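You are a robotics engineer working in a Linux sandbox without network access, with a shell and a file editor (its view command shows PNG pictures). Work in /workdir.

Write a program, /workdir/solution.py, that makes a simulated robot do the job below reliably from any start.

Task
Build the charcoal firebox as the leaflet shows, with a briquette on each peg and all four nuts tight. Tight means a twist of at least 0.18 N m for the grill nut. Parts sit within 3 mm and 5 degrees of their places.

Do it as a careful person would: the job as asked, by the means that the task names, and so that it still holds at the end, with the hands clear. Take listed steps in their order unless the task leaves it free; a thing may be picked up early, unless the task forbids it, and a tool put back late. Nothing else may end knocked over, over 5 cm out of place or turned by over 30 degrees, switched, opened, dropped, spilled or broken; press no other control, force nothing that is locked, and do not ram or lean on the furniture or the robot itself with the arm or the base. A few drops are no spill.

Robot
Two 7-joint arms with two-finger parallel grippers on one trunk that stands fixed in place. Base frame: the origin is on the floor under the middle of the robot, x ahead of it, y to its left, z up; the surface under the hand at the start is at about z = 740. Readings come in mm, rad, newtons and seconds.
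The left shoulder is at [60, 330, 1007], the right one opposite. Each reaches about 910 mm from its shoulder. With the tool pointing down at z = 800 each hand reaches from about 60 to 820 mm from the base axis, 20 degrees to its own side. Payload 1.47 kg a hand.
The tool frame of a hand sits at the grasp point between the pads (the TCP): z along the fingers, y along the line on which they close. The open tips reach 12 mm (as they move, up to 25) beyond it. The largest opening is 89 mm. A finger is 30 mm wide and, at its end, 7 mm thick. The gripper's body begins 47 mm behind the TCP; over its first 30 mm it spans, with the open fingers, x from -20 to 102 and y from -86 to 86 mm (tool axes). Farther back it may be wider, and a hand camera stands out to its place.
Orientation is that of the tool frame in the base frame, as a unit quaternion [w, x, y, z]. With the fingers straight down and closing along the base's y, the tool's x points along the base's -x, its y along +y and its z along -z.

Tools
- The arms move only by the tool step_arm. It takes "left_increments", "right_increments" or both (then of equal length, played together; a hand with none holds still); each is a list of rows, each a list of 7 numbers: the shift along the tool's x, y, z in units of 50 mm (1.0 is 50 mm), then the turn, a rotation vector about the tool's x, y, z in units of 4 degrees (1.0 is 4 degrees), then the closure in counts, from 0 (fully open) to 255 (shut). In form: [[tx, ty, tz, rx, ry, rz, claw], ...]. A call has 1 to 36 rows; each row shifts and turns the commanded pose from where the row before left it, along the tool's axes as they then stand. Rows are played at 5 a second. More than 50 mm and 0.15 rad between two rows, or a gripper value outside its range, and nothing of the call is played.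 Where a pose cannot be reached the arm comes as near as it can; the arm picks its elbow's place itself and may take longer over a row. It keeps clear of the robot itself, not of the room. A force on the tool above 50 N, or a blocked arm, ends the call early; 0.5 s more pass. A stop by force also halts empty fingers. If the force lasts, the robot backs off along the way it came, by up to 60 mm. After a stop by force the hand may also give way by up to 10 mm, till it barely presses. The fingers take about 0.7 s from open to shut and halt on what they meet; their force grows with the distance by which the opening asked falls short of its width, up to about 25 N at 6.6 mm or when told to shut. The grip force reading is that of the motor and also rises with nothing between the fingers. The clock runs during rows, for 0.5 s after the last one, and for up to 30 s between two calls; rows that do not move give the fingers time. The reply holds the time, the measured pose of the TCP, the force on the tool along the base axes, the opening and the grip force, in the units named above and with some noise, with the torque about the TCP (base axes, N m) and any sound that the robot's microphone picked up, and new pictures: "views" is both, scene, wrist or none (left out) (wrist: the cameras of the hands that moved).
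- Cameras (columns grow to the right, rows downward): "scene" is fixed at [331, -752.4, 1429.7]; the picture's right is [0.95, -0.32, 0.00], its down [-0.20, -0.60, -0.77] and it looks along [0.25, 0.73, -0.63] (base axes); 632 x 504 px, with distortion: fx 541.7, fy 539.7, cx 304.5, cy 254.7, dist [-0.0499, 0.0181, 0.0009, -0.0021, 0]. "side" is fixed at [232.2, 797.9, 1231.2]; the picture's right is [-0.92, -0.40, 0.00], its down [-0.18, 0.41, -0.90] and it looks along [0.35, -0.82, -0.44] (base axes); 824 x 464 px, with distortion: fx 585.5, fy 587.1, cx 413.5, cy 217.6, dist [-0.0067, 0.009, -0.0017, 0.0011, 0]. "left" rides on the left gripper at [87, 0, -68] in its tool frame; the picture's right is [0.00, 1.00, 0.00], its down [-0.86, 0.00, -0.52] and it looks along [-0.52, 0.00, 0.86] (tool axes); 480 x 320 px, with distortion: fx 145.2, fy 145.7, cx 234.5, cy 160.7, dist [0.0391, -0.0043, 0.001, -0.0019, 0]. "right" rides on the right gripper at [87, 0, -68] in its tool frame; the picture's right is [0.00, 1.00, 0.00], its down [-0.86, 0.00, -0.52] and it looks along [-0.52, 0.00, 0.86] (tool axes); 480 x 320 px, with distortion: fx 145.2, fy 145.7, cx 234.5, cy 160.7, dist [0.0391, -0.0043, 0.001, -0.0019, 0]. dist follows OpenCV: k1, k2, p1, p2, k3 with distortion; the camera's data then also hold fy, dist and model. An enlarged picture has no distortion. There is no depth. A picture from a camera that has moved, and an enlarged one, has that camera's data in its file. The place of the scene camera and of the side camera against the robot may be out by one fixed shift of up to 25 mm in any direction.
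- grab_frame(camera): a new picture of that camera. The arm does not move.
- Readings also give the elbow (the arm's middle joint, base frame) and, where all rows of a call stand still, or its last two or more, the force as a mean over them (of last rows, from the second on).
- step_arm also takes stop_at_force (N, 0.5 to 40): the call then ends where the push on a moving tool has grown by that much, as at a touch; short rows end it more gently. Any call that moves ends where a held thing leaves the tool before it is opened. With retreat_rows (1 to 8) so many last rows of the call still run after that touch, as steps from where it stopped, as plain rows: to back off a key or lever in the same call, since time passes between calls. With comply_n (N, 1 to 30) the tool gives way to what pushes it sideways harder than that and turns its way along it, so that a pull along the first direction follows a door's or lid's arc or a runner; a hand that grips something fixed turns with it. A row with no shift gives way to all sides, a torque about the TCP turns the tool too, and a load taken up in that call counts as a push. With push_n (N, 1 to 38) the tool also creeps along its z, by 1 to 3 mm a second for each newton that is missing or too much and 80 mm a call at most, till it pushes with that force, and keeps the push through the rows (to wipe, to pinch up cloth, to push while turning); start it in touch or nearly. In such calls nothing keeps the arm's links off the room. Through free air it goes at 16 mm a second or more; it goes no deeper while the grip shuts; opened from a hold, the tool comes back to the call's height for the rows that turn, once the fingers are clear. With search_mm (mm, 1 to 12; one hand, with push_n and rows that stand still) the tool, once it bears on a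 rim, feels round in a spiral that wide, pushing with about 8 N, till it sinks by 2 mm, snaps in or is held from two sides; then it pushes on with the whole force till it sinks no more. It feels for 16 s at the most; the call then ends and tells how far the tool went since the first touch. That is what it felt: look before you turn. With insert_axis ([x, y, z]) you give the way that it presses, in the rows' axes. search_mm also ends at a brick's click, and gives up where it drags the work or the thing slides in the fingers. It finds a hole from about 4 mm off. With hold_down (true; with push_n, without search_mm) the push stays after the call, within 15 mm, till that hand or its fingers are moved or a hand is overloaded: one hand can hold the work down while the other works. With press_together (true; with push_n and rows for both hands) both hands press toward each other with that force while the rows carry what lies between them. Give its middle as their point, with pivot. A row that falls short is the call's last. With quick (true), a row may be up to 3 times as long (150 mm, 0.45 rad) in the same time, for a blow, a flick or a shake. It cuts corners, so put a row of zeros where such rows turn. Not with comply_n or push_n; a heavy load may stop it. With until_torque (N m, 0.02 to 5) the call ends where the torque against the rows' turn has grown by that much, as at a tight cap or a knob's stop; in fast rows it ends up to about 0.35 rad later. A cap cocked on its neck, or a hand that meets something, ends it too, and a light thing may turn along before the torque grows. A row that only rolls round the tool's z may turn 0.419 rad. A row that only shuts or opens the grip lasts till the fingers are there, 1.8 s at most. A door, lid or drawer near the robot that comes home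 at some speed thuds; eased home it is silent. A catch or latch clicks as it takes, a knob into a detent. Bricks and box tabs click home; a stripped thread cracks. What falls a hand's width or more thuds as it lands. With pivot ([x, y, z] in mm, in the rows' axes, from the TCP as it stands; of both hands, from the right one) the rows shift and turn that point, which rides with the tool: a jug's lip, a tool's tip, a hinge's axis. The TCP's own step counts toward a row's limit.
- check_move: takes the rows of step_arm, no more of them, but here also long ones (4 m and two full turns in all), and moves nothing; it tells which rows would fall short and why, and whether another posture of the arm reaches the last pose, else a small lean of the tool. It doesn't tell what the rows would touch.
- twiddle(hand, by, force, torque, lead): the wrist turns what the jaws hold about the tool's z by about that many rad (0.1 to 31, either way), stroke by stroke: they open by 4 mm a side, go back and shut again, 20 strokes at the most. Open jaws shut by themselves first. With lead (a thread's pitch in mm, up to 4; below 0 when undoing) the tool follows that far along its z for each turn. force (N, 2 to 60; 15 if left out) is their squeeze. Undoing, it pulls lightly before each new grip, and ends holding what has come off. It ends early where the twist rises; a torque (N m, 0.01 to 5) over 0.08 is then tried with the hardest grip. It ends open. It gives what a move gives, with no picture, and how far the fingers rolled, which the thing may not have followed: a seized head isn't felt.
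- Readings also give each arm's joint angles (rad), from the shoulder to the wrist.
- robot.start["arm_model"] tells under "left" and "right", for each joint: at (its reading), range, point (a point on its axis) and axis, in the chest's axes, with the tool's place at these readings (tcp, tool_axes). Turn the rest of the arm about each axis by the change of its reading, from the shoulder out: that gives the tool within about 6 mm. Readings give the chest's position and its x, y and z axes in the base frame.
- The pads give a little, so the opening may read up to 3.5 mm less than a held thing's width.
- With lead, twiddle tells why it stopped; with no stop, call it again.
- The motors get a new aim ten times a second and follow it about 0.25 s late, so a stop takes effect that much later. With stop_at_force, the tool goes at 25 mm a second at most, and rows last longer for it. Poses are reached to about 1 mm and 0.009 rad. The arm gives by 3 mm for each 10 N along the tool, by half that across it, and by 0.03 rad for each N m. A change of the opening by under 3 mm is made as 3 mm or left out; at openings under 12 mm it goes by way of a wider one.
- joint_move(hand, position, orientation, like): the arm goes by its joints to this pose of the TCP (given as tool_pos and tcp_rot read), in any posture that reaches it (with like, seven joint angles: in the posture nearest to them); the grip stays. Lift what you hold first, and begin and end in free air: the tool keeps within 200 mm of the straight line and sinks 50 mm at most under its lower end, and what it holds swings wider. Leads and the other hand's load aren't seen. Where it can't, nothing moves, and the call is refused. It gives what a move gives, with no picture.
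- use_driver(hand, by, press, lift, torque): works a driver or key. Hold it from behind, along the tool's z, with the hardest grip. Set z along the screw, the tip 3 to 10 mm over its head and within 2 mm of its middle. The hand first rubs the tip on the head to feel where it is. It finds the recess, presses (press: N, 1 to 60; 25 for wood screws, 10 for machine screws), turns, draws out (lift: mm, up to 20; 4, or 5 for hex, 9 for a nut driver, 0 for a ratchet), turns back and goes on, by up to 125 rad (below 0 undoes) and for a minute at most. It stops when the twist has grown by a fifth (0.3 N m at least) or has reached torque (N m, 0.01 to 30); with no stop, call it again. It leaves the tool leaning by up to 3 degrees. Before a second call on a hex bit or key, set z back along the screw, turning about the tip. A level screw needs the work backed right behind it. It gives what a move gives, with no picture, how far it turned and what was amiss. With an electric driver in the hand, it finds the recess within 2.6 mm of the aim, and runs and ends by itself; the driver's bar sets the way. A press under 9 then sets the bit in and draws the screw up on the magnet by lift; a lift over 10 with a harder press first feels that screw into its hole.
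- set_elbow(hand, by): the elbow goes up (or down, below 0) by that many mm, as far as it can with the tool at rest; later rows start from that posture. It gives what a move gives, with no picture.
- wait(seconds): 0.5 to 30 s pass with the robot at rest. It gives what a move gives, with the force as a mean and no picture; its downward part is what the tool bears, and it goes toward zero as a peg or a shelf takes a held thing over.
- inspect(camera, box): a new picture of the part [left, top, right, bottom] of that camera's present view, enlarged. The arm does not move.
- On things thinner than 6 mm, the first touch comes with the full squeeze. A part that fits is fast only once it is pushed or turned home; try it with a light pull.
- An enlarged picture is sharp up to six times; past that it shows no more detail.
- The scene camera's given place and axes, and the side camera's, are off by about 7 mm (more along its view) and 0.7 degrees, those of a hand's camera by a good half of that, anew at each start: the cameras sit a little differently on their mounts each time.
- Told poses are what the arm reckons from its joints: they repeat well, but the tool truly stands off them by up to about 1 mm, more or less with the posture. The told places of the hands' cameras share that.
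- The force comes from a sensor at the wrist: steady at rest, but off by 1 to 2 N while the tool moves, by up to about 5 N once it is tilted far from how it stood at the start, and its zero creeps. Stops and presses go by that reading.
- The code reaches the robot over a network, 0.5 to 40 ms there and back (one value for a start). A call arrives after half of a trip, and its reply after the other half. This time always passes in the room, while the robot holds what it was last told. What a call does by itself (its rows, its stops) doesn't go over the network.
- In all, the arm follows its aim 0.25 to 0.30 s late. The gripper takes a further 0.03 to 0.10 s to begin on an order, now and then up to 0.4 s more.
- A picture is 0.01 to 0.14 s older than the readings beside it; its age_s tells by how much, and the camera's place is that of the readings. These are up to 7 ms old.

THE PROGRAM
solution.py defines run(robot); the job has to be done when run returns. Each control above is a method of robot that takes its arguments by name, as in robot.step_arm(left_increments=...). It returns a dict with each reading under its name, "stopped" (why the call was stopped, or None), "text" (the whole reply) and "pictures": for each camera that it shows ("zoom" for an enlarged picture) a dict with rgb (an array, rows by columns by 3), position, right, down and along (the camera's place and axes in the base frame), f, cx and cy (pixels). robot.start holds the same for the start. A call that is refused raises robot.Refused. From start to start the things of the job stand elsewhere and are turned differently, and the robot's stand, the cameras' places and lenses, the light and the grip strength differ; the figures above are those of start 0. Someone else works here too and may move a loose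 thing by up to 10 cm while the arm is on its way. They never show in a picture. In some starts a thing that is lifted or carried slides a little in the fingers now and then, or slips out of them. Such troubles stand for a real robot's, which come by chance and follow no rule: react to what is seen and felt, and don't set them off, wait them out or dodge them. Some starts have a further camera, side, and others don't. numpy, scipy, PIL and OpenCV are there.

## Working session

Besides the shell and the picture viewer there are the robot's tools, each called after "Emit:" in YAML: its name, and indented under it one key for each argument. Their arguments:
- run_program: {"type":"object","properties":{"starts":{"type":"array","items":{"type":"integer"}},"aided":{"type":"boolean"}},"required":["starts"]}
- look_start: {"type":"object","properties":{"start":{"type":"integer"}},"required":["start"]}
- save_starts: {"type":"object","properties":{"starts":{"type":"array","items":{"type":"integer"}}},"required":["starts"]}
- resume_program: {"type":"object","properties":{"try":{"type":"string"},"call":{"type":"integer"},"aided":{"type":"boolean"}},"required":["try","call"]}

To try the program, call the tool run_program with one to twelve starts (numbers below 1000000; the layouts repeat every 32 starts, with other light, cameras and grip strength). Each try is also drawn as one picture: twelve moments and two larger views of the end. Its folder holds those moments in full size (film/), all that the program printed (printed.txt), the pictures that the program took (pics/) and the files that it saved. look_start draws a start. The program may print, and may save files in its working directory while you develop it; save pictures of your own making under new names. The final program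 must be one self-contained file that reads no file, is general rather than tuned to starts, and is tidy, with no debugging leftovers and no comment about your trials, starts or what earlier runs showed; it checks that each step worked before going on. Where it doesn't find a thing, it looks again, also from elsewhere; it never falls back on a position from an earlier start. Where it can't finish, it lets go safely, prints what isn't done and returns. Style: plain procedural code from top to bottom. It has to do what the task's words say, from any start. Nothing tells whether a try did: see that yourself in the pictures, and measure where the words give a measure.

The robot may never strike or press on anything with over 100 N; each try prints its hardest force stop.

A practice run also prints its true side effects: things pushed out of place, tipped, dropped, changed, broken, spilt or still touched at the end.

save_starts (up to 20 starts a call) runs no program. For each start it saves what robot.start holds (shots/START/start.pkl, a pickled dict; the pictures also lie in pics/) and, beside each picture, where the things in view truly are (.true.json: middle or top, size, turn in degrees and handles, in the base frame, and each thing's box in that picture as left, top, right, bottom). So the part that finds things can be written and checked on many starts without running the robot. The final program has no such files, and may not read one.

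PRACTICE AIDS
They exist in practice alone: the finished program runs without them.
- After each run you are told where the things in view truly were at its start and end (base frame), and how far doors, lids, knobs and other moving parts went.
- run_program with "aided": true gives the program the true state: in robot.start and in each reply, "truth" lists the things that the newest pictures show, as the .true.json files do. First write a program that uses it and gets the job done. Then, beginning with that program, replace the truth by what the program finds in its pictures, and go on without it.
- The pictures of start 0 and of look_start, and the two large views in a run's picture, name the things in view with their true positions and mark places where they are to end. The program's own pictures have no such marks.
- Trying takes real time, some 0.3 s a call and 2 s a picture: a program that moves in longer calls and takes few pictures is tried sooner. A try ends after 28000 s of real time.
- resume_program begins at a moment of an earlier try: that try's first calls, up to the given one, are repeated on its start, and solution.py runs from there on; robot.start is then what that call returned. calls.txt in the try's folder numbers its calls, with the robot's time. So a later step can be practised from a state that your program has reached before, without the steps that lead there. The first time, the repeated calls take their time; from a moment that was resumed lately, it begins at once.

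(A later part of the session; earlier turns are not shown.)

Emit:
run_program:
  starts: [132,133,134,135,136,137,138,139,140,141,142,143]

```text
start 132: the program ran to its end; ended at 497 s after 263 calls; force stops 0; side effects: none; picture: runs/056_start132/film.png
truly, at the start (base frame, mm): cast iron hearth middle [594.0, -30.0, 755.0], turned -94.0 degrees; corner post middle [580.0, 105.0, 810.0], turned -90.0 degrees; corner post middle [642.0, 105.0, 810.0], turned -90.0 degrees; corner post middle [704.0, 105.0, 810.0], turned -90.0 degrees; corner post middle [766.0, 105.0, 810.0], turned -90.0 degrees; side panel middle [672.0, 255.0, 792.0], turned -90.0 degrees; side panel middle [720.0, 255.0, 792.0], turned -90.0 degrees; side panel middle [768.0, 255.0, 792.0], turned -90.0 degrees; front panel middle [621.0, 255.0, 792.0], turned -90.0 degrees; draft slide middle [545.0, 206.0, 752.0], turned 79.0 degrees; ash pan middle [483.0, -190.0, 756.0], turned -8.0 degrees; fire grate middle [525.0, -318.0, 766.0], turned -87.0 degrees; hex briquette middle [654.0, -345.0, 768.0], turned -27.0 degrees; hex briquette middle [606.0, -467.0, 756.0], turned 170.0 degrees; hex briquette middle [782.0, -474.0, 760.0], turned 0.0 degrees; hex briquette middle [737.0, -376.0, 768.0], turned -147.0 degrees
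truly, at the end (base frame, mm): cast iron hearth middle [544.0, -29.0, 755.0], turned -94.0 degrees; corner post middle [580.0, 105.0, 810.0], turned -90.0 degrees; corner post middle [642.0, 105.0, 810.0], turned -90.0 degrees; corner post middle [704.0, 105.0, 810.0], turned -90.0 degrees; corner post middle [766.0, 105.0, 810.0], turned -90.0 degrees; side panel middle [672.0, 255.0, 792.0], turned -90.0 degrees; side panel middle [720.0, 255.0, 792.0], turned -90.0 degrees; side panel middle [768.0, 255.0, 792.0], turned -90.0 degrees; front panel middle [621.0, 255.0, 792.0], turned -90.0 degrees; draft slide middle [545.0, 206.0, 752.0], turned 79.0 degrees; ash pan middle [543.0, -28.0, 774.0], turned -4.0 degrees; fire grate middle [543.0, -28.0, 793.0], turned -5.0 degrees; hex briquette middle [567.0, -55.0, 806.0], turned 26.0 degrees; hex briquette middle [438.0, -56.0, 756.0], turned 133.0 degrees; hex briquette middle [571.0, -5.0, 806.0], turned 86.0 degrees; hex briquette middle [789.0, -132.0, 756.0], turned 172.0 degrees
)
    ~~~~~~~~~^^^^^^
  File "solution.py", line 1904, in work_free
    for planner in [plan_push, plan_drag][::-1 if len(SETBACKS) % 2 else 1] * low:
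                   ~~~~~~~~~~~~~~~~~~~~~~~~~~~~~~~~~~~~~~~~~~~~~~~~~~~~~~~~~^~~~~
TypeError: can't multiply sequence by non-int of type 'numpy.bool'

drops ash p:2 grate:1 briqu:1 briqu:1 | built 4 of 10

start 133: the program ran to its end; ended at 824 s after 514 calls; force stops 0; side effects: none; picture: runs/056_start133/film.png
truly, at the start (base frame, mm): cast iron hearth middle [627.0, 71.0, 755.0], turned -86.0 degrees; corner post middle [572.0, 201.0, 810.0], turned -91.0 degrees; corner post middle [634.0, 200.0, 810.0], turned -91.0 degrees; corner post middle [696.0, 198.0, 810.0], turned -91.0 degrees; corner post middle [758.0, 197.0, 810.0], turned -91.0 degrees; side panel middle [667.0, 349.0, 792.0], turned -91.0 degrees; side panel middle [715.0, 348.0, 792.0], turned -91.0 degrees; side panel middle [763.0, 347.0, 792.0], turned -91.0 degrees; front panel middle [617.0, 350.0, 792.0], turned -91.0 degrees; draft slide middle [487.0, 472.0, 744.0], turned -13.0 degrees; ash pan middle [541.0, -93.0, 756.0], turned 34.0 degrees; fire grate middle [549.0, -223.0, 766.0], turned -91.0 degrees; hex briquette middle [527.0, -318.0, 768.0], turned -91.0 degrees; hex briquette middle [657.0, -293.0, 768.0], turned 79.0 degrees; hex briquette middle [706.0, -359.0, 765.0], turned 154.0 degrees; hex briquette middle [756.0, -280.0, 768.0], turned 23.0 degrees
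truly, at the end (base frame, mm): cast iron hearth middle [534.0, 71.0, 755.0], turned -85.0 degrees; corner post middle [599.0, 16.0, 812.0], turned -85.0 degrees; corner post middle [588.0, 136.0, 812.0], turned -85.0 degrees; corner post middle [480.0, 5.0, 812.0], turned 6.0 degrees; corner post middle [468.0, 125.0, 812.0], turned -85.0 degrees; side panel middle [667.0, 349.0, 792.0], turned -91.0 degrees; side panel middle [715.0, 348.0, 792.0], turned -91.0 degrees; side panel middle [763.0, 347.0, 792.0], turned -91.0 degrees; front panel middle [617.0, 350.0, 792.0], turned -91.0 degrees; draft slide middle [487.0, 472.0, 744.0], turned -13.0 degrees; ash pan middle [534.0, 71.0, 774.0], turned 5.0 degrees; fire grate middle [533.0, 71.0, 793.0], turned -85.0 degrees; hex briquette middle [560.0, 48.0, 806.0], turned -25.0 degrees; hex briquette middle [555.0, 97.0, 806.0], turned 156.0 degrees; hex briquette middle [510.0, 43.0, 806.0], turned 155.0 degrees; hex briquette middle [507.0, 94.0, 806.0], turned 35.0 degrees
drops post:1 post:2 post:2 post:1 | built 10 of 10

start 134: the program ran to its end; ended at 2835 s after 1827 calls; force stops 0; side effects: none; picture: runs/056_start134/film.png
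truly, at the start (base frame, mm): cast iron hearth middle [581.0, 64.0, 755.0], turned -80.0 degrees; corner post middle [580.0, 205.0, 810.0], turned -90.0 degrees; corner post middle [642.0, 205.0, 810.0], turned -90.0 degrees; corner post middle [704.0, 205.0, 810.0], turned -90.0 degrees; corner post middle [766.0, 205.0, 810.0], turned -90.0 degrees; side panel middle [671.0, 355.0, 792.0], turned -90.0 degrees; side panel middle [719.0, 355.0, 792.0], turned -90.0 degrees; side panel middle [767.0, 355.0, 792.0], turned -90.0 degrees; front panel middle [621.0, 355.0, 792.0], turned -90.0 degrees; draft slide middle [485.0, 482.0, 744.0], turned -104.0 degrees; ash pan middle [499.0, -89.0, 756.0], turned 93.0 degrees; fire grate middle [537.0, -226.0, 766.0], turned -90.0 degrees; hex briquette middle [493.0, -376.0, 760.0], turned 78.0 degrees; hex briquette middle [555.0, -317.0, 768.0], turned 36.0 degrees; hex briquette middle [668.0, -363.0, 764.0], turned 0.0 degrees; hex briquette middle [682.0, -254.0, 768.0], turned -114.0 degrees
truly, at the end (base frame, mm): cast iron hearth middle [534.0, 60.0, 755.0], turned -79.0 degrees; corner post middle [604.0, 11.0, 812.0], turned -79.0 degrees; corner post middle [582.0, 129.0, 812.0], turned -79.0 degrees; corner post middle [487.0, -10.0, 812.0], turned -169.0 degrees; corner post middle [465.0, 107.0, 812.0], turned -79.0 degrees; side panel middle [593.0, 70.0, 810.0], turned 101.0 degrees; side panel middle [671.0, 358.0, 792.0], turned 90.0 degrees; side panel middle [768.0, 355.0, 792.0], turned -90.0 degrees; front panel middle [619.0, 355.0, 792.0], turned -90.0 degrees; draft slide middle [485.0, 482.0, 744.0], turned -104.0 degrees; ash pan middle [534.0, 60.0, 774.0], turned 101.0 degrees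; fire grate middle [535.0, 60.0, 793.0], turned -79.0 degrees; hex briquette middle [564.0, 40.0, 806.0], turned 100.0 degrees; hex briquette middle [556.0, 89.0, 806.0], turned 100.0 degrees; hex briquette middle [516.0, 29.0, 806.0], turned 41.0 degrees; hex briquette middle [506.0, 78.0, 806.0], turned -139.0 degrees
drops side :2 | built 10 of 14

start 135: the program ran to its end; ended at 1461 s after 882 calls; force stops 0; side effects: none; picture: runs/056_start135/film.png
truly, at the start (base frame, mm): cast iron hearth middle [683.0, -27.0, 755.0], turned -167.0 degrees; corner post middle [630.0, 105.0, 810.0], turned -90.0 degrees; corner post middle [692.0, 105.0, 810.0], turned -90.0 degrees; corner post middle [754.0, 105.0, 810.0], turned -90.0 degrees; corner post middle [816.0, 105.0, 810.0], turned -90.0 degrees; side panel middle [722.0, 255.0, 792.0], turned -90.0 degrees; side panel middle [770.0, 255.0, 792.0], turned -90.0 degrees; side panel middle [818.0, 255.0, 792.0], turned -90.0 degrees; front panel middle [671.0, 255.0, 792.0], turned -90.0 degrees; draft slide middle [613.0, 286.0, 757.0], turned -98.0 degrees; ash pan middle [587.0, -205.0, 756.0], turned -90.0 degrees; fire grate middle [544.0, -320.0, 763.0], turned 179.0 degrees; hex briquette middle [582.0, -435.0, 768.0], turned 2.0 degrees; hex briquette middle [766.0, -364.0, 768.0], turned 30.0 degrees; hex briquette middle [754.0, -433.0, 768.0], turned 147.0 degrees; hex briquette middle [822.0, -467.0, 763.0], turned -138.0 degrees
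truly, at the end (base frame, mm): cast iron hearth middle [678.0, -60.0, 755.0], turned -159.0 degrees; corner post middle [630.0, 105.0, 810.0], turned -90.0 degrees; corner post middle [692.0, 105.0, 810.0], turned -90.0 degrees; corner post middle [754.0, 105.0, 810.0], turned -90.0 degrees; corner post middle [816.0, 105.0, 810.0], turned -90.0 degrees; side panel middle [722.0, 255.0, 792.0], turned -90.0 degrees; side panel middle [770.0, 255.0, 792.0], turned -90.0 degrees; side panel middle [818.0, 255.0, 792.0], turned -90.0 degrees; front panel middle [671.0, 255.0, 792.0], turned -90.0 degrees; draft slide middle [613.0, 286.0, 757.0], turned -98.0 degrees; ash pan middle [675.0, -53.0, 776.0], turned -67.0 degrees; fire grate middle [390.0, 135.0, 758.0], turned 0.0 degrees; hex briquette middle [582.0, -436.0, 768.0], turned 2.0 degrees; hex briquette middle [766.0, -364.0, 768.0], turned 30.0 degrees; hex briquette middle [754.0, -433.0, 768.0], turned 148.0 degrees; hex briquette middle [822.0, -467.0, 763.0], turned -138.0 degrees
drops ash p:1 | built 1 of 20

start 136: the program ran to its end; ended at 1807 s after 1191 calls; force stops 0; side effects: none; picture: runs/056_start136/film.png
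truly, at the start (base frame, mm): cast iron hearth middle [591.0, 126.0, 755.0], turned -92.0 degrees; corner post middle [588.0, 251.0, 810.0], turned -90.0 degrees; corner post middle [650.0, 251.0, 810.0], turned -90.0 degrees; corner post middle [712.0, 251.0, 810.0], turned -90.0 degrees; corner post middle [774.0, 251.0, 810.0], turned -90.0 degrees; side panel middle [682.0, 401.0, 792.0], turned -90.0 degrees; side panel middle [730.0, 401.0, 792.0], turned -90.0 degrees; side panel middle [778.0, 401.0, 792.0], turned -90.0 degrees; front panel middle [629.0, 401.0, 792.0], turned -90.0 degrees; draft slide middle [396.0, 422.0, 744.0], turned -96.0 degrees; ash pan middle [547.0, -50.0, 756.0], turned 115.0 degrees; fire grate middle [512.0, -185.0, 763.0], turned 85.0 degrees; hex briquette middle [693.0, -268.0, 768.0], turned 148.0 degrees; hex briquette middle [651.0, -201.0, 768.0], turned -72.0 degrees; hex briquette middle [493.0, -327.0, 760.0], turned -124.0 degrees; hex briquette middle [798.0, -203.0, 765.0], turned -123.0 degrees
truly, at the end (base frame, mm): cast iron hearth middle [549.0, 127.0, 755.0], turned -92.0 degrees; corner post middle [588.0, 251.0, 810.0], turned -90.0 degrees; corner post middle [650.0, 251.0, 810.0], turned -90.0 degrees; corner post middle [712.0, 251.0, 810.0], turned -90.0 degrees; corner post middle [774.0, 251.0, 810.0], turned -90.0 degrees; side panel middle [682.0, 401.0, 792.0], turned -90.0 degrees; side panel middle [730.0, 401.0, 792.0], turned -90.0 degrees; side panel middle [778.0, 401.0, 792.0], turned -90.0 degrees; front panel middle [629.0, 401.0, 792.0], turned -90.0 degrees; draft slide middle [396.0, 422.0, 744.0], turned -96.0 degrees; ash pan middle [548.0, 127.0, 774.0], turned 88.0 degrees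; fire grate middle [548.0, 126.0, 793.0], turned 88.0 degrees; hex briquette middle [361.0, 1.0, 760.0], turned 74.0 degrees; hex briquette middle [571.0, 101.0, 806.0], turned -32.0 degrees; hex briquette middle [547.0, 155.0, 802.0], turned 179.0 degrees; hex briquette middle [798.0, -203.0, 765.0], turned -123.0 degrees
drops ash p:2 grate:2 briqu:1 briqu:1 | built 3 of 10

start 137: the program ran to its end; ended at 986 s after 581 calls; force stops 0; side effects: none; picture: runs/056_start137/film.png
truly, at the start (base frame, mm): cast iron hearth middle [572.0, -57.0, 755.0], turned -95.0 degrees; corner post middle [587.0, 110.0, 810.0], turned -90.0 degrees; corner post middle [649.0, 110.0, 810.0], turned -90.0 degrees; corner post middle [711.0, 110.0, 810.0], turned -90.0 degrees; corner post middle [773.0, 110.0, 810.0], turned -90.0 degrees; side panel middle [679.0, 260.0, 792.0], turned -90.0 degrees; side panel middle [727.0, 260.0, 792.0], turned -90.0 degrees; side panel middle [775.0, 260.0, 792.0], turned -90.0 degrees; front panel middle [628.0, 260.0, 792.0], turned -90.0 degrees; draft slide middle [564.0, 362.0, 747.0], turned 87.0 degrees; ash pan middle [541.0, -207.0, 756.0], turned -93.0 degrees; fire grate middle [500.0, -324.0, 763.0], turned -175.0 degrees; hex briquette middle [704.0, -454.0, 768.0], turned 50.0 degrees; hex briquette middle [532.0, -486.0, 756.0], turned 4.0 degrees; hex briquette middle [609.0, -363.0, 768.0], turned 116.0 degrees; hex briquette middle [700.0, -382.0, 768.0], turned -102.0 degrees
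truly, at the end (base frame, mm): cast iron hearth middle [533.0, -57.0, 755.0], turned -95.0 degrees; corner post middle [588.0, -122.0, 812.0], turned -96.0 degrees; corner post middle [598.0, -2.0, 812.0], turned 175.0 degrees; corner post middle [469.0, -112.0, 812.0], turned 85.0 degrees; corner post middle [479.0, 8.0, 812.0], turned -95.0 degrees; side panel middle [679.0, 260.0, 792.0], turned -90.0 degrees; side panel middle [727.0, 260.0, 792.0], turned -90.0 degrees; side panel middle [775.0, 260.0, 792.0], turned -90.0 degrees; front panel middle [628.0, 260.0, 792.0], turned -90.0 degrees; draft slide middle [564.0, 362.0, 747.0], turned 87.0 degrees; ash pan middle [533.0, -57.0, 774.0], turned -95.0 degrees; fire grate middle [533.0, -56.0, 793.0], turned -95.0 degrees; hex briquette middle [512.0, -28.0, 806.0], turned 80.0 degrees; hex briquette middle [557.0, -83.0, 806.0], turned 86.0 degrees; hex briquette middle [562.0, -34.0, 806.0], turned 144.0 degrees; hex briquette middle [506.0, -81.0, 806.0], turned -110.0 degrees
drops post:1 post:2 post:2 post:2 | built 10 of 10

start 138: the program ran to its end; ended at 2464 s after 1572 calls; force stops 0; side effects: none; picture: runs/056_start138/film.png
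truly, at the start (base frame, mm): cast iron hearth middle [606.0, 11.0, 755.0], turned -108.0 degrees; corner post middle [580.0, 155.0, 810.0], turned -90.0 degrees; corner post middle [642.0, 155.0, 810.0], turned -90.0 degrees; corner post middle [704.0, 155.0, 810.0], turned -90.0 degrees; corner post middle [766.0, 155.0, 810.0], turned -90.0 degrees; side panel middle [672.0, 305.0, 792.0], turned -90.0 degrees; side panel middle [720.0, 305.0, 792.0], turned -90.0 degrees; side panel middle [767.0, 305.0, 792.0], turned -90.0 degrees; front panel middle [621.0, 305.0, 792.0], turned -90.0 degrees; draft slide middle [586.0, 422.0, 747.0], turned -87.0 degrees; ash pan middle [537.0, -155.0, 756.0], turned -90.0 degrees; fire grate middle [537.0, -276.0, 766.0], turned -90.0 degrees; hex briquette middle [563.0, -366.0, 768.0], turned -8.0 degrees; hex briquette middle [634.0, -335.0, 768.0], turned -165.0 degrees; hex briquette middle [563.0, -428.0, 760.0], turned 115.0 degrees; hex briquette middle [807.0, -284.0, 764.0], turned -20.0 degrees
truly, at the end (base frame, mm): cast iron hearth middle [545.0, 23.0, 755.0], turned -109.0 degrees; corner post middle [582.0, -53.0, 812.0], turned -109.0 degrees; corner post middle [621.0, 60.0, 812.0], turned -110.0 degrees; corner post middle [469.0, -13.0, 812.0], turned -109.0 degrees; corner post middle [508.0, 100.0, 812.0], turned -108.0 degrees; side panel middle [460.0, 408.0, 741.0], turned 88.0 degrees; side panel middle [602.0, 3.0, 810.0], turned -109.0 degrees; side panel middle [526.0, -34.0, 810.0], turned -20.0 degrees; front panel middle [332.0, 406.0, 743.0], turned -90.0 degrees; draft slide middle [590.0, 424.0, 744.0], turned -80.0 degrees; ash pan middle [545.0, 23.0, 774.0], turned -109.0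 degrees; fire grate middle [545.0, 23.0, 793.0], turned -109.0 degrees; hex briquette middle [559.0, -10.0, 806.0], turned 20.0 degrees; hex briquette middle [513.0, 9.0, 806.0], turned -170.0 degrees; hex briquette middle [577.0, 40.0, 806.0], turned -140.0 degrees; hex briquette middle [529.0, 56.0, 806.0], turned -108.0 degrees
drops side :2 side :1 | built 11 of 14

start 139: the program ran to its end; ended at 1778 s after 1124 calls; force stops 0; side effects: none; picture: runs/056_start139/film.png
truly, at the start (base frame, mm): cast iron hearth middle [582.0, 184.0, 755.0], turned -91.0 degrees; corner post middle [580.0, 305.0, 810.0], turned -90.0 degrees; corner post middle [642.0, 305.0, 810.0], turned -90.0 degrees; corner post middle [704.0, 305.0, 810.0], turned -90.0 degrees; corner post middle [766.0, 305.0, 810.0], turned -90.0 degrees; side panel middle [672.0, 455.0, 792.0], turned -90.0 degrees; side panel middle [720.0, 455.0, 792.0], turned -90.0 degrees; side panel middle [768.0, 455.0, 792.0], turned -90.0 degrees; front panel middle [621.0, 455.0, 792.0], turned -90.0 degrees; draft slide middle [593.0, 603.0, 744.0], turned -43.0 degrees; ash pan middle [494.0, 4.0, 756.0], turned 70.0 degrees; fire grate middle [537.0, -126.0, 766.0], turned -90.0 degrees; hex briquette middle [473.0, -227.0, 765.0], turned 52.0 degrees; hex briquette middle [672.0, -277.0, 760.0], turned 177.0 degrees; hex briquette middle [805.0, -171.0, 764.0], turned 96.0 degrees; hex briquette middle [596.0, -227.0, 768.0], turned 43.0 degrees
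truly, at the end (base frame, mm): cast iron hearth middle [532.0, 184.0, 755.0], turned -90.0 degrees; corner post middle [591.0, 124.0, 812.0], turned -92.0 degrees; corner post middle [592.0, 244.0, 812.0], turned -90.0 degrees; corner post middle [471.0, 125.0, 812.0], turned -90.0 degrees; corner post middle [472.0, 244.0, 812.0], turned -90.0 degrees; side panel middle [592.0, 184.0, 810.0], turned 90.0 degrees; side panel middle [531.0, 125.0, 810.0], turned 180.0 degrees; side panel middle [532.0, 244.0, 810.0], turned 179.0 degrees; front panel middle [469.0, 185.0, 810.0], turned -91.0 degrees; draft slide middle [461.0, 185.0, 797.0], turned -91.0 degrees; ash pan middle [532.0, 185.0, 774.0], turned 90.0 degrees; fire grate middle [531.0, 185.0, 793.0], turned -90.0 degrees; hex briquette middle [556.0, 158.0, 806.0], turned 88.0 degrees; hex briquette middle [506.0, 159.0, 806.0], turned 151.0 degrees; hex briquette middle [508.0, 210.0, 806.0], turned 90.0 degrees; hex briquette middle [558.0, 209.0, 806.0], turned 90.0 degrees
drops slide:2 grill:1 nut:2 nut:2 nut:2 nut:2 | built 20 of 20

start 140: the program ran to its end; ended at 698 s after 408 calls; force stops 0; side effects: none; picture: runs/056_start140/film.png
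truly, at the start (base frame, mm): cast iron hearth middle [574.0, 61.0, 755.0], turned -99.0 degrees; corner post middle [598.0, 194.0, 810.0], turned -90.0 degrees; corner post middle [660.0, 194.0, 810.0], turned -90.0 degrees; corner post middle [722.0, 195.0, 810.0], turned -90.0 degrees; corner post middle [784.0, 195.0, 810.0], turned -90.0 degrees; side panel middle [689.0, 344.0, 792.0], turned -90.0 degrees; side panel middle [737.0, 345.0, 792.0], turned -90.0 degrees; side panel middle [785.0, 345.0, 792.0], turned -90.0 degrees; front panel middle [639.0, 344.0, 792.0], turned -90.0 degrees; draft slide middle [518.0, 317.0, 752.0], turned -74.0 degrees; ash pan middle [526.0, -102.0, 756.0], turned -88.0 degrees; fire grate middle [481.0, -231.0, 763.0], turned 73.0 degrees; hex briquette middle [448.0, -332.0, 756.0], turned -90.0 degrees; hex briquette middle [657.0, -367.0, 760.0], turned -75.0 degrees; hex briquette middle [618.0, -278.0, 768.0], turned 103.0 degrees; hex briquette middle [770.0, -259.0, 768.0], turned -179.0 degrees
truly, at the end (base frame, mm): cast iron hearth middle [545.0, 69.0, 755.0], turned -102.0 degrees; corner post middle [598.0, 194.0, 810.0], turned -90.0 degrees; corner post middle [660.0, 194.0, 810.0], turned -90.0 degrees; corner post middle [722.0, 195.0, 810.0], turned -90.0 degrees; corner post middle [784.0, 195.0, 810.0], turned -90.0 degrees; side panel middle [689.0, 344.0, 792.0], turned -90.0 degrees; side panel middle [737.0, 345.0, 792.0], turned -90.0 degrees; side panel middle [785.0, 345.0, 792.0], turned -90.0 degrees; front panel middle [639.0, 344.0, 792.0], turned -90.0 degrees; draft slide middle [518.0, 317.0, 752.0], turned -74.0 degrees; ash pan middle [544.0, 70.0, 774.0], turned -103.0 degrees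; fire grate middle [544.0, 69.0, 793.0], turned 77.0 degrees; hex briquette middle [523.0, -28.0, 756.0], turned 84.0 degrees; hex briquette middle [574.0, 89.0, 806.0], turned -43.0 degrees; hex briquette middle [564.0, 40.0, 806.0], turned 138.0 degrees; hex briquette middle [516.0, 50.0, 806.0], turned 138.0 degrees
)
    ~~~~~~~~~^^^^^^
  File "solution.py", line 1904, in work_free
    for planner in [plan_push, plan_drag][::-1 if len(SETBACKS) % 2 else 1] * low:
                   ~~~~~~~~~~~~~~~~~~~~~~~~~~~~~~~~~~~~~~~~~~~~~~~~~~~~~~~~~^~~~~
TypeError: can't multiply sequence by non-int of type 'numpy.bool'

drops ash p:2 grate:2 briqu:1 briqu:1 briqu:1 | built 5 of 10

start 141: the program ran to its end; ended at 2299 s after 1522 calls; force stops 0; side effects: none; picture: runs/056_start141/film.png
truly, at the start (base frame, mm): cast iron hearth middle [675.0, 123.0, 755.0], turned -172.0 degrees; corner post middle [580.0, 255.0, 810.0], turned -90.0 degrees; corner post middle [642.0, 255.0, 810.0], turned -90.0 degrees; corner post middle [704.0, 255.0, 810.0], turned -90.0 degrees; corner post middle [766.0, 255.0, 810.0], turned -90.0 degrees; side panel middle [672.0, 405.0, 792.0], turned -90.0 degrees; side panel middle [720.0, 405.0, 792.0], turned -90.0 degrees; side panel middle [768.0, 405.0, 792.0], turned -90.0 degrees; front panel middle [621.0, 405.0, 792.0], turned -90.0 degrees; draft slide middle [561.0, 381.0, 757.0], turned -64.0 degrees; ash pan middle [504.0, -36.0, 756.0], turned 54.0 degrees; fire grate middle [485.0, -180.0, 763.0], turned 22.0 degrees; hex briquette middle [781.0, -324.0, 760.0], turned -86.0 degrees; hex briquette middle [504.0, -301.0, 765.0], turned -104.0 degrees; hex briquette middle [589.0, -302.0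, 764.0], turned 26.0 degrees; hex briquette middle [730.0, -270.0, 768.0], turned 178.0 degrees
truly, at the end (base frame, mm): cast iron hearth middle [533.0, 113.0, 755.0], turned -169.0 degrees; corner post middle [486.0, 43.0, 812.0], turned 101.0 degrees; corner post middle [604.0, 66.0, 812.0], turned -79.0 degrees; corner post middle [581.0, 184.0, 812.0], turned -168.0 degrees; corner post middle [647.0, 91.0, 749.0], turned 133.0 degrees; side panel middle [672.0, 405.0, 792.0], turned -90.0 degrees; side panel middle [720.0, 405.0, 792.0], turned -90.0 degrees; side panel middle [768.0, 405.0, 792.0], turned -90.0 degrees; front panel middle [621.0, 405.0, 792.0], turned -90.0 degrees; draft slide middle [561.0, 381.0, 757.0], turned -64.0 degrees; ash pan middle [533.0, 113.0, 774.0], turned 11.0 degrees; fire grate middle [533.0, 113.0, 793.0], turned 12.0 degrees; hex briquette middle [504.0, 133.0, 806.0], turned 42.0 degrees; hex briquette middle [562.0, 94.0, 806.0], turned -76.0 degrees; hex briquette middle [552.0, 141.0, 806.0], turned 117.0 degrees; hex briquette middle [514.0, 85.0, 806.0], turned 162.0 degrees
)
    ~~~~~~~~~^^^^^^
  File "solution.py", line 1904, in work_free
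    for planner in [plan_push, plan_drag][::-1 if len(SETBACKS) % 2 else 1] * low:
                   ~~~~~~~~~~~~~~~~~~~~~~~~~~~~~~~~~~~~~~~~~~~~~~~~~~~~~~~~~^~~~~
TypeError: can't multiply sequence by non-int of type 'numpy.bool'

drops post:2 post:2 post:2 | built 9 of 10

start 142: the program ran to its end; ended at 2554 s after 1162 calls; force stops 1, the hardest at 50 N; side effects: none; picture: runs/056_start142/film.png
truly, at the start (base frame, mm): cast iron hearth middle [662.0, -35.0, 755.0], turned -100.0 degrees; corner post middle [630.0, 105.0, 810.0], turned -90.0 degrees; corner post middle [692.0, 105.0, 810.0], turned -90.0 degrees; corner post middle [754.0, 105.0, 810.0], turned -90.0 degrees; corner post middle [816.0, 105.0, 810.0], turned -90.0 degrees; side panel middle [722.0, 255.0, 792.0], turned -90.0 degrees; side panel middle [770.0, 255.0, 792.0], turned -90.0 degrees; side panel middle [818.0, 255.0, 792.0], turned -90.0 degrees; front panel middle [671.0, 255.0, 792.0], turned -90.0 degrees; draft slide middle [618.0, 255.0, 773.0], turned -90.0 degrees; ash pan middle [538.0, -202.0, 756.0], turned 163.0 degrees; fire grate middle [538.0, -348.0, 763.0], turned 15.0 degrees; hex briquette middle [547.0, -479.0, 756.0], turned -2.0 degrees; hex briquette middle [781.0, -478.0, 760.0], turned 159.0 degrees; hex briquette middle [670.0, -478.0, 760.0], turned 42.0 degrees; hex briquette middle [737.0, -355.0, 768.0], turned -107.0 degrees
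truly, at the end (base frame, mm): cast iron hearth middle [532.0, -26.0, 755.0], turned -103.0 degrees; corner post middle [577.0, -98.0, 812.0], turned -103.0 degrees; corner post middle [605.0, 19.0, 812.0], turned -104.0 degrees; corner post middle [460.0, -70.0, 812.0], turned -104.0 degrees; corner post middle [488.0, 46.0, 812.0], turned 167.0 degrees; side panel middle [591.0, -40.0, 810.0], turned -103.0 degrees; side panel middle [519.0, -84.0, 810.0], turned 167.0 degrees; side panel middle [558.0, 47.0, 790.0], turned -112.0 degrees; front panel middle [673.0, 255.0, 792.0], turned -90.0 degrees; draft slide middle [616.0, 256.0, 773.0], turned -90.0 degrees; ash pan middle [532.0, -27.0, 774.0], turned 167.0 degrees; fire grate middle [532.0, -27.0, 793.0], turned 77.0 degrees; hex briquette middle [551.0, -55.0, 806.0], turned 78.0 degrees; hex briquette middle [513.0, 2.0, 806.0], turned -156.0 degrees; hex briquette middle [562.0, -9.0, 806.0], turned 68.0 degrees; hex briquette middle [503.0, -44.0, 806.0], turned -102.0 degrees
drops side :2 side :2 side :1 | built 12 of 14

start 143: the program ran to its end; ended at 2339 s after 1381 calls; force stops 0; side effects: none; picture: runs/056_start143/film.png
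truly, at the start (base frame, mm): cast iron hearth middle [682.0, 0.0, 755.0], turned -85.0 degrees; corner post middle [630.0, 155.0, 810.0], turned -90.0 degrees; corner post middle [692.0, 155.0, 810.0], turned -90.0 degrees; corner post middle [754.0, 155.0, 810.0], turned -90.0 degrees; corner post middle [816.0, 155.0, 810.0], turned -90.0 degrees; side panel middle [722.0, 305.0, 792.0], turned -90.0 degrees; side panel middle [770.0, 305.0, 792.0], turned -90.0 degrees; side panel middle [817.0, 305.0, 792.0], turned -90.0 degrees; front panel middle [671.0, 305.0, 792.0], turned -90.0 degrees; draft slide middle [568.0, 338.0, 752.0], turned -179.0 degrees; ash pan middle [558.0, -144.0, 756.0], turned 1.0 degrees; fire grate middle [596.0, -268.0, 766.0], turned -81.0 degrees; hex briquette middle [589.0, -374.0, 768.0], turned 166.0 degrees; hex briquette middle [668.0, -428.0, 760.0], turned -111.0 degrees; hex briquette middle [530.0, -415.0, 760.0], turned 64.0 degrees; hex briquette middle [727.0, -308.0, 768.0], turned 71.0 degrees
truly, at the end (base frame, mm): cast iron hearth middle [547.0, -10.0, 755.0], turned -85.0 degrees; corner post middle [612.0, -64.0, 812.0], turned -85.0 degrees; corner post middle [602.0, 55.0, 812.0], turned -85.0 degrees; corner post middle [492.0, -74.0, 812.0], turned -174.0 degrees; corner post middle [482.0, 45.0, 812.0], turned -85.0 degrees; side panel middle [607.0, -4.0, 810.0], turned -86.0 degrees; side panel middle [552.0, -69.0, 810.0], turned 5.0 degrees; side panel middle [542.0, 50.0, 810.0], turned 4.0 degrees; front panel middle [484.0, -15.0, 810.0], turned -86.0 degrees; draft slide middle [476.0, -16.0, 797.0], turned -86.0 degrees; ash pan middle [547.0, -10.0, 774.0], turned 5.0 degrees; fire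 grate middle [547.0, -9.0, 793.0], turned 5.0 degrees; hex briquette middle [569.0, 19.0, 806.0], turned -146.0 degrees; hex briquette middle [524.0, -35.0, 806.0], turned -86.0 degrees; hex briquette middle [574.0, -31.0, 806.0], turned 94.0 degrees; hex briquette middle [520.0, 12.0, 806.0], turned -132.0 degrees
drops slide:2 grill:3 nut:2 nut:2 nut:2 nut:2 | built 20 of 20
```

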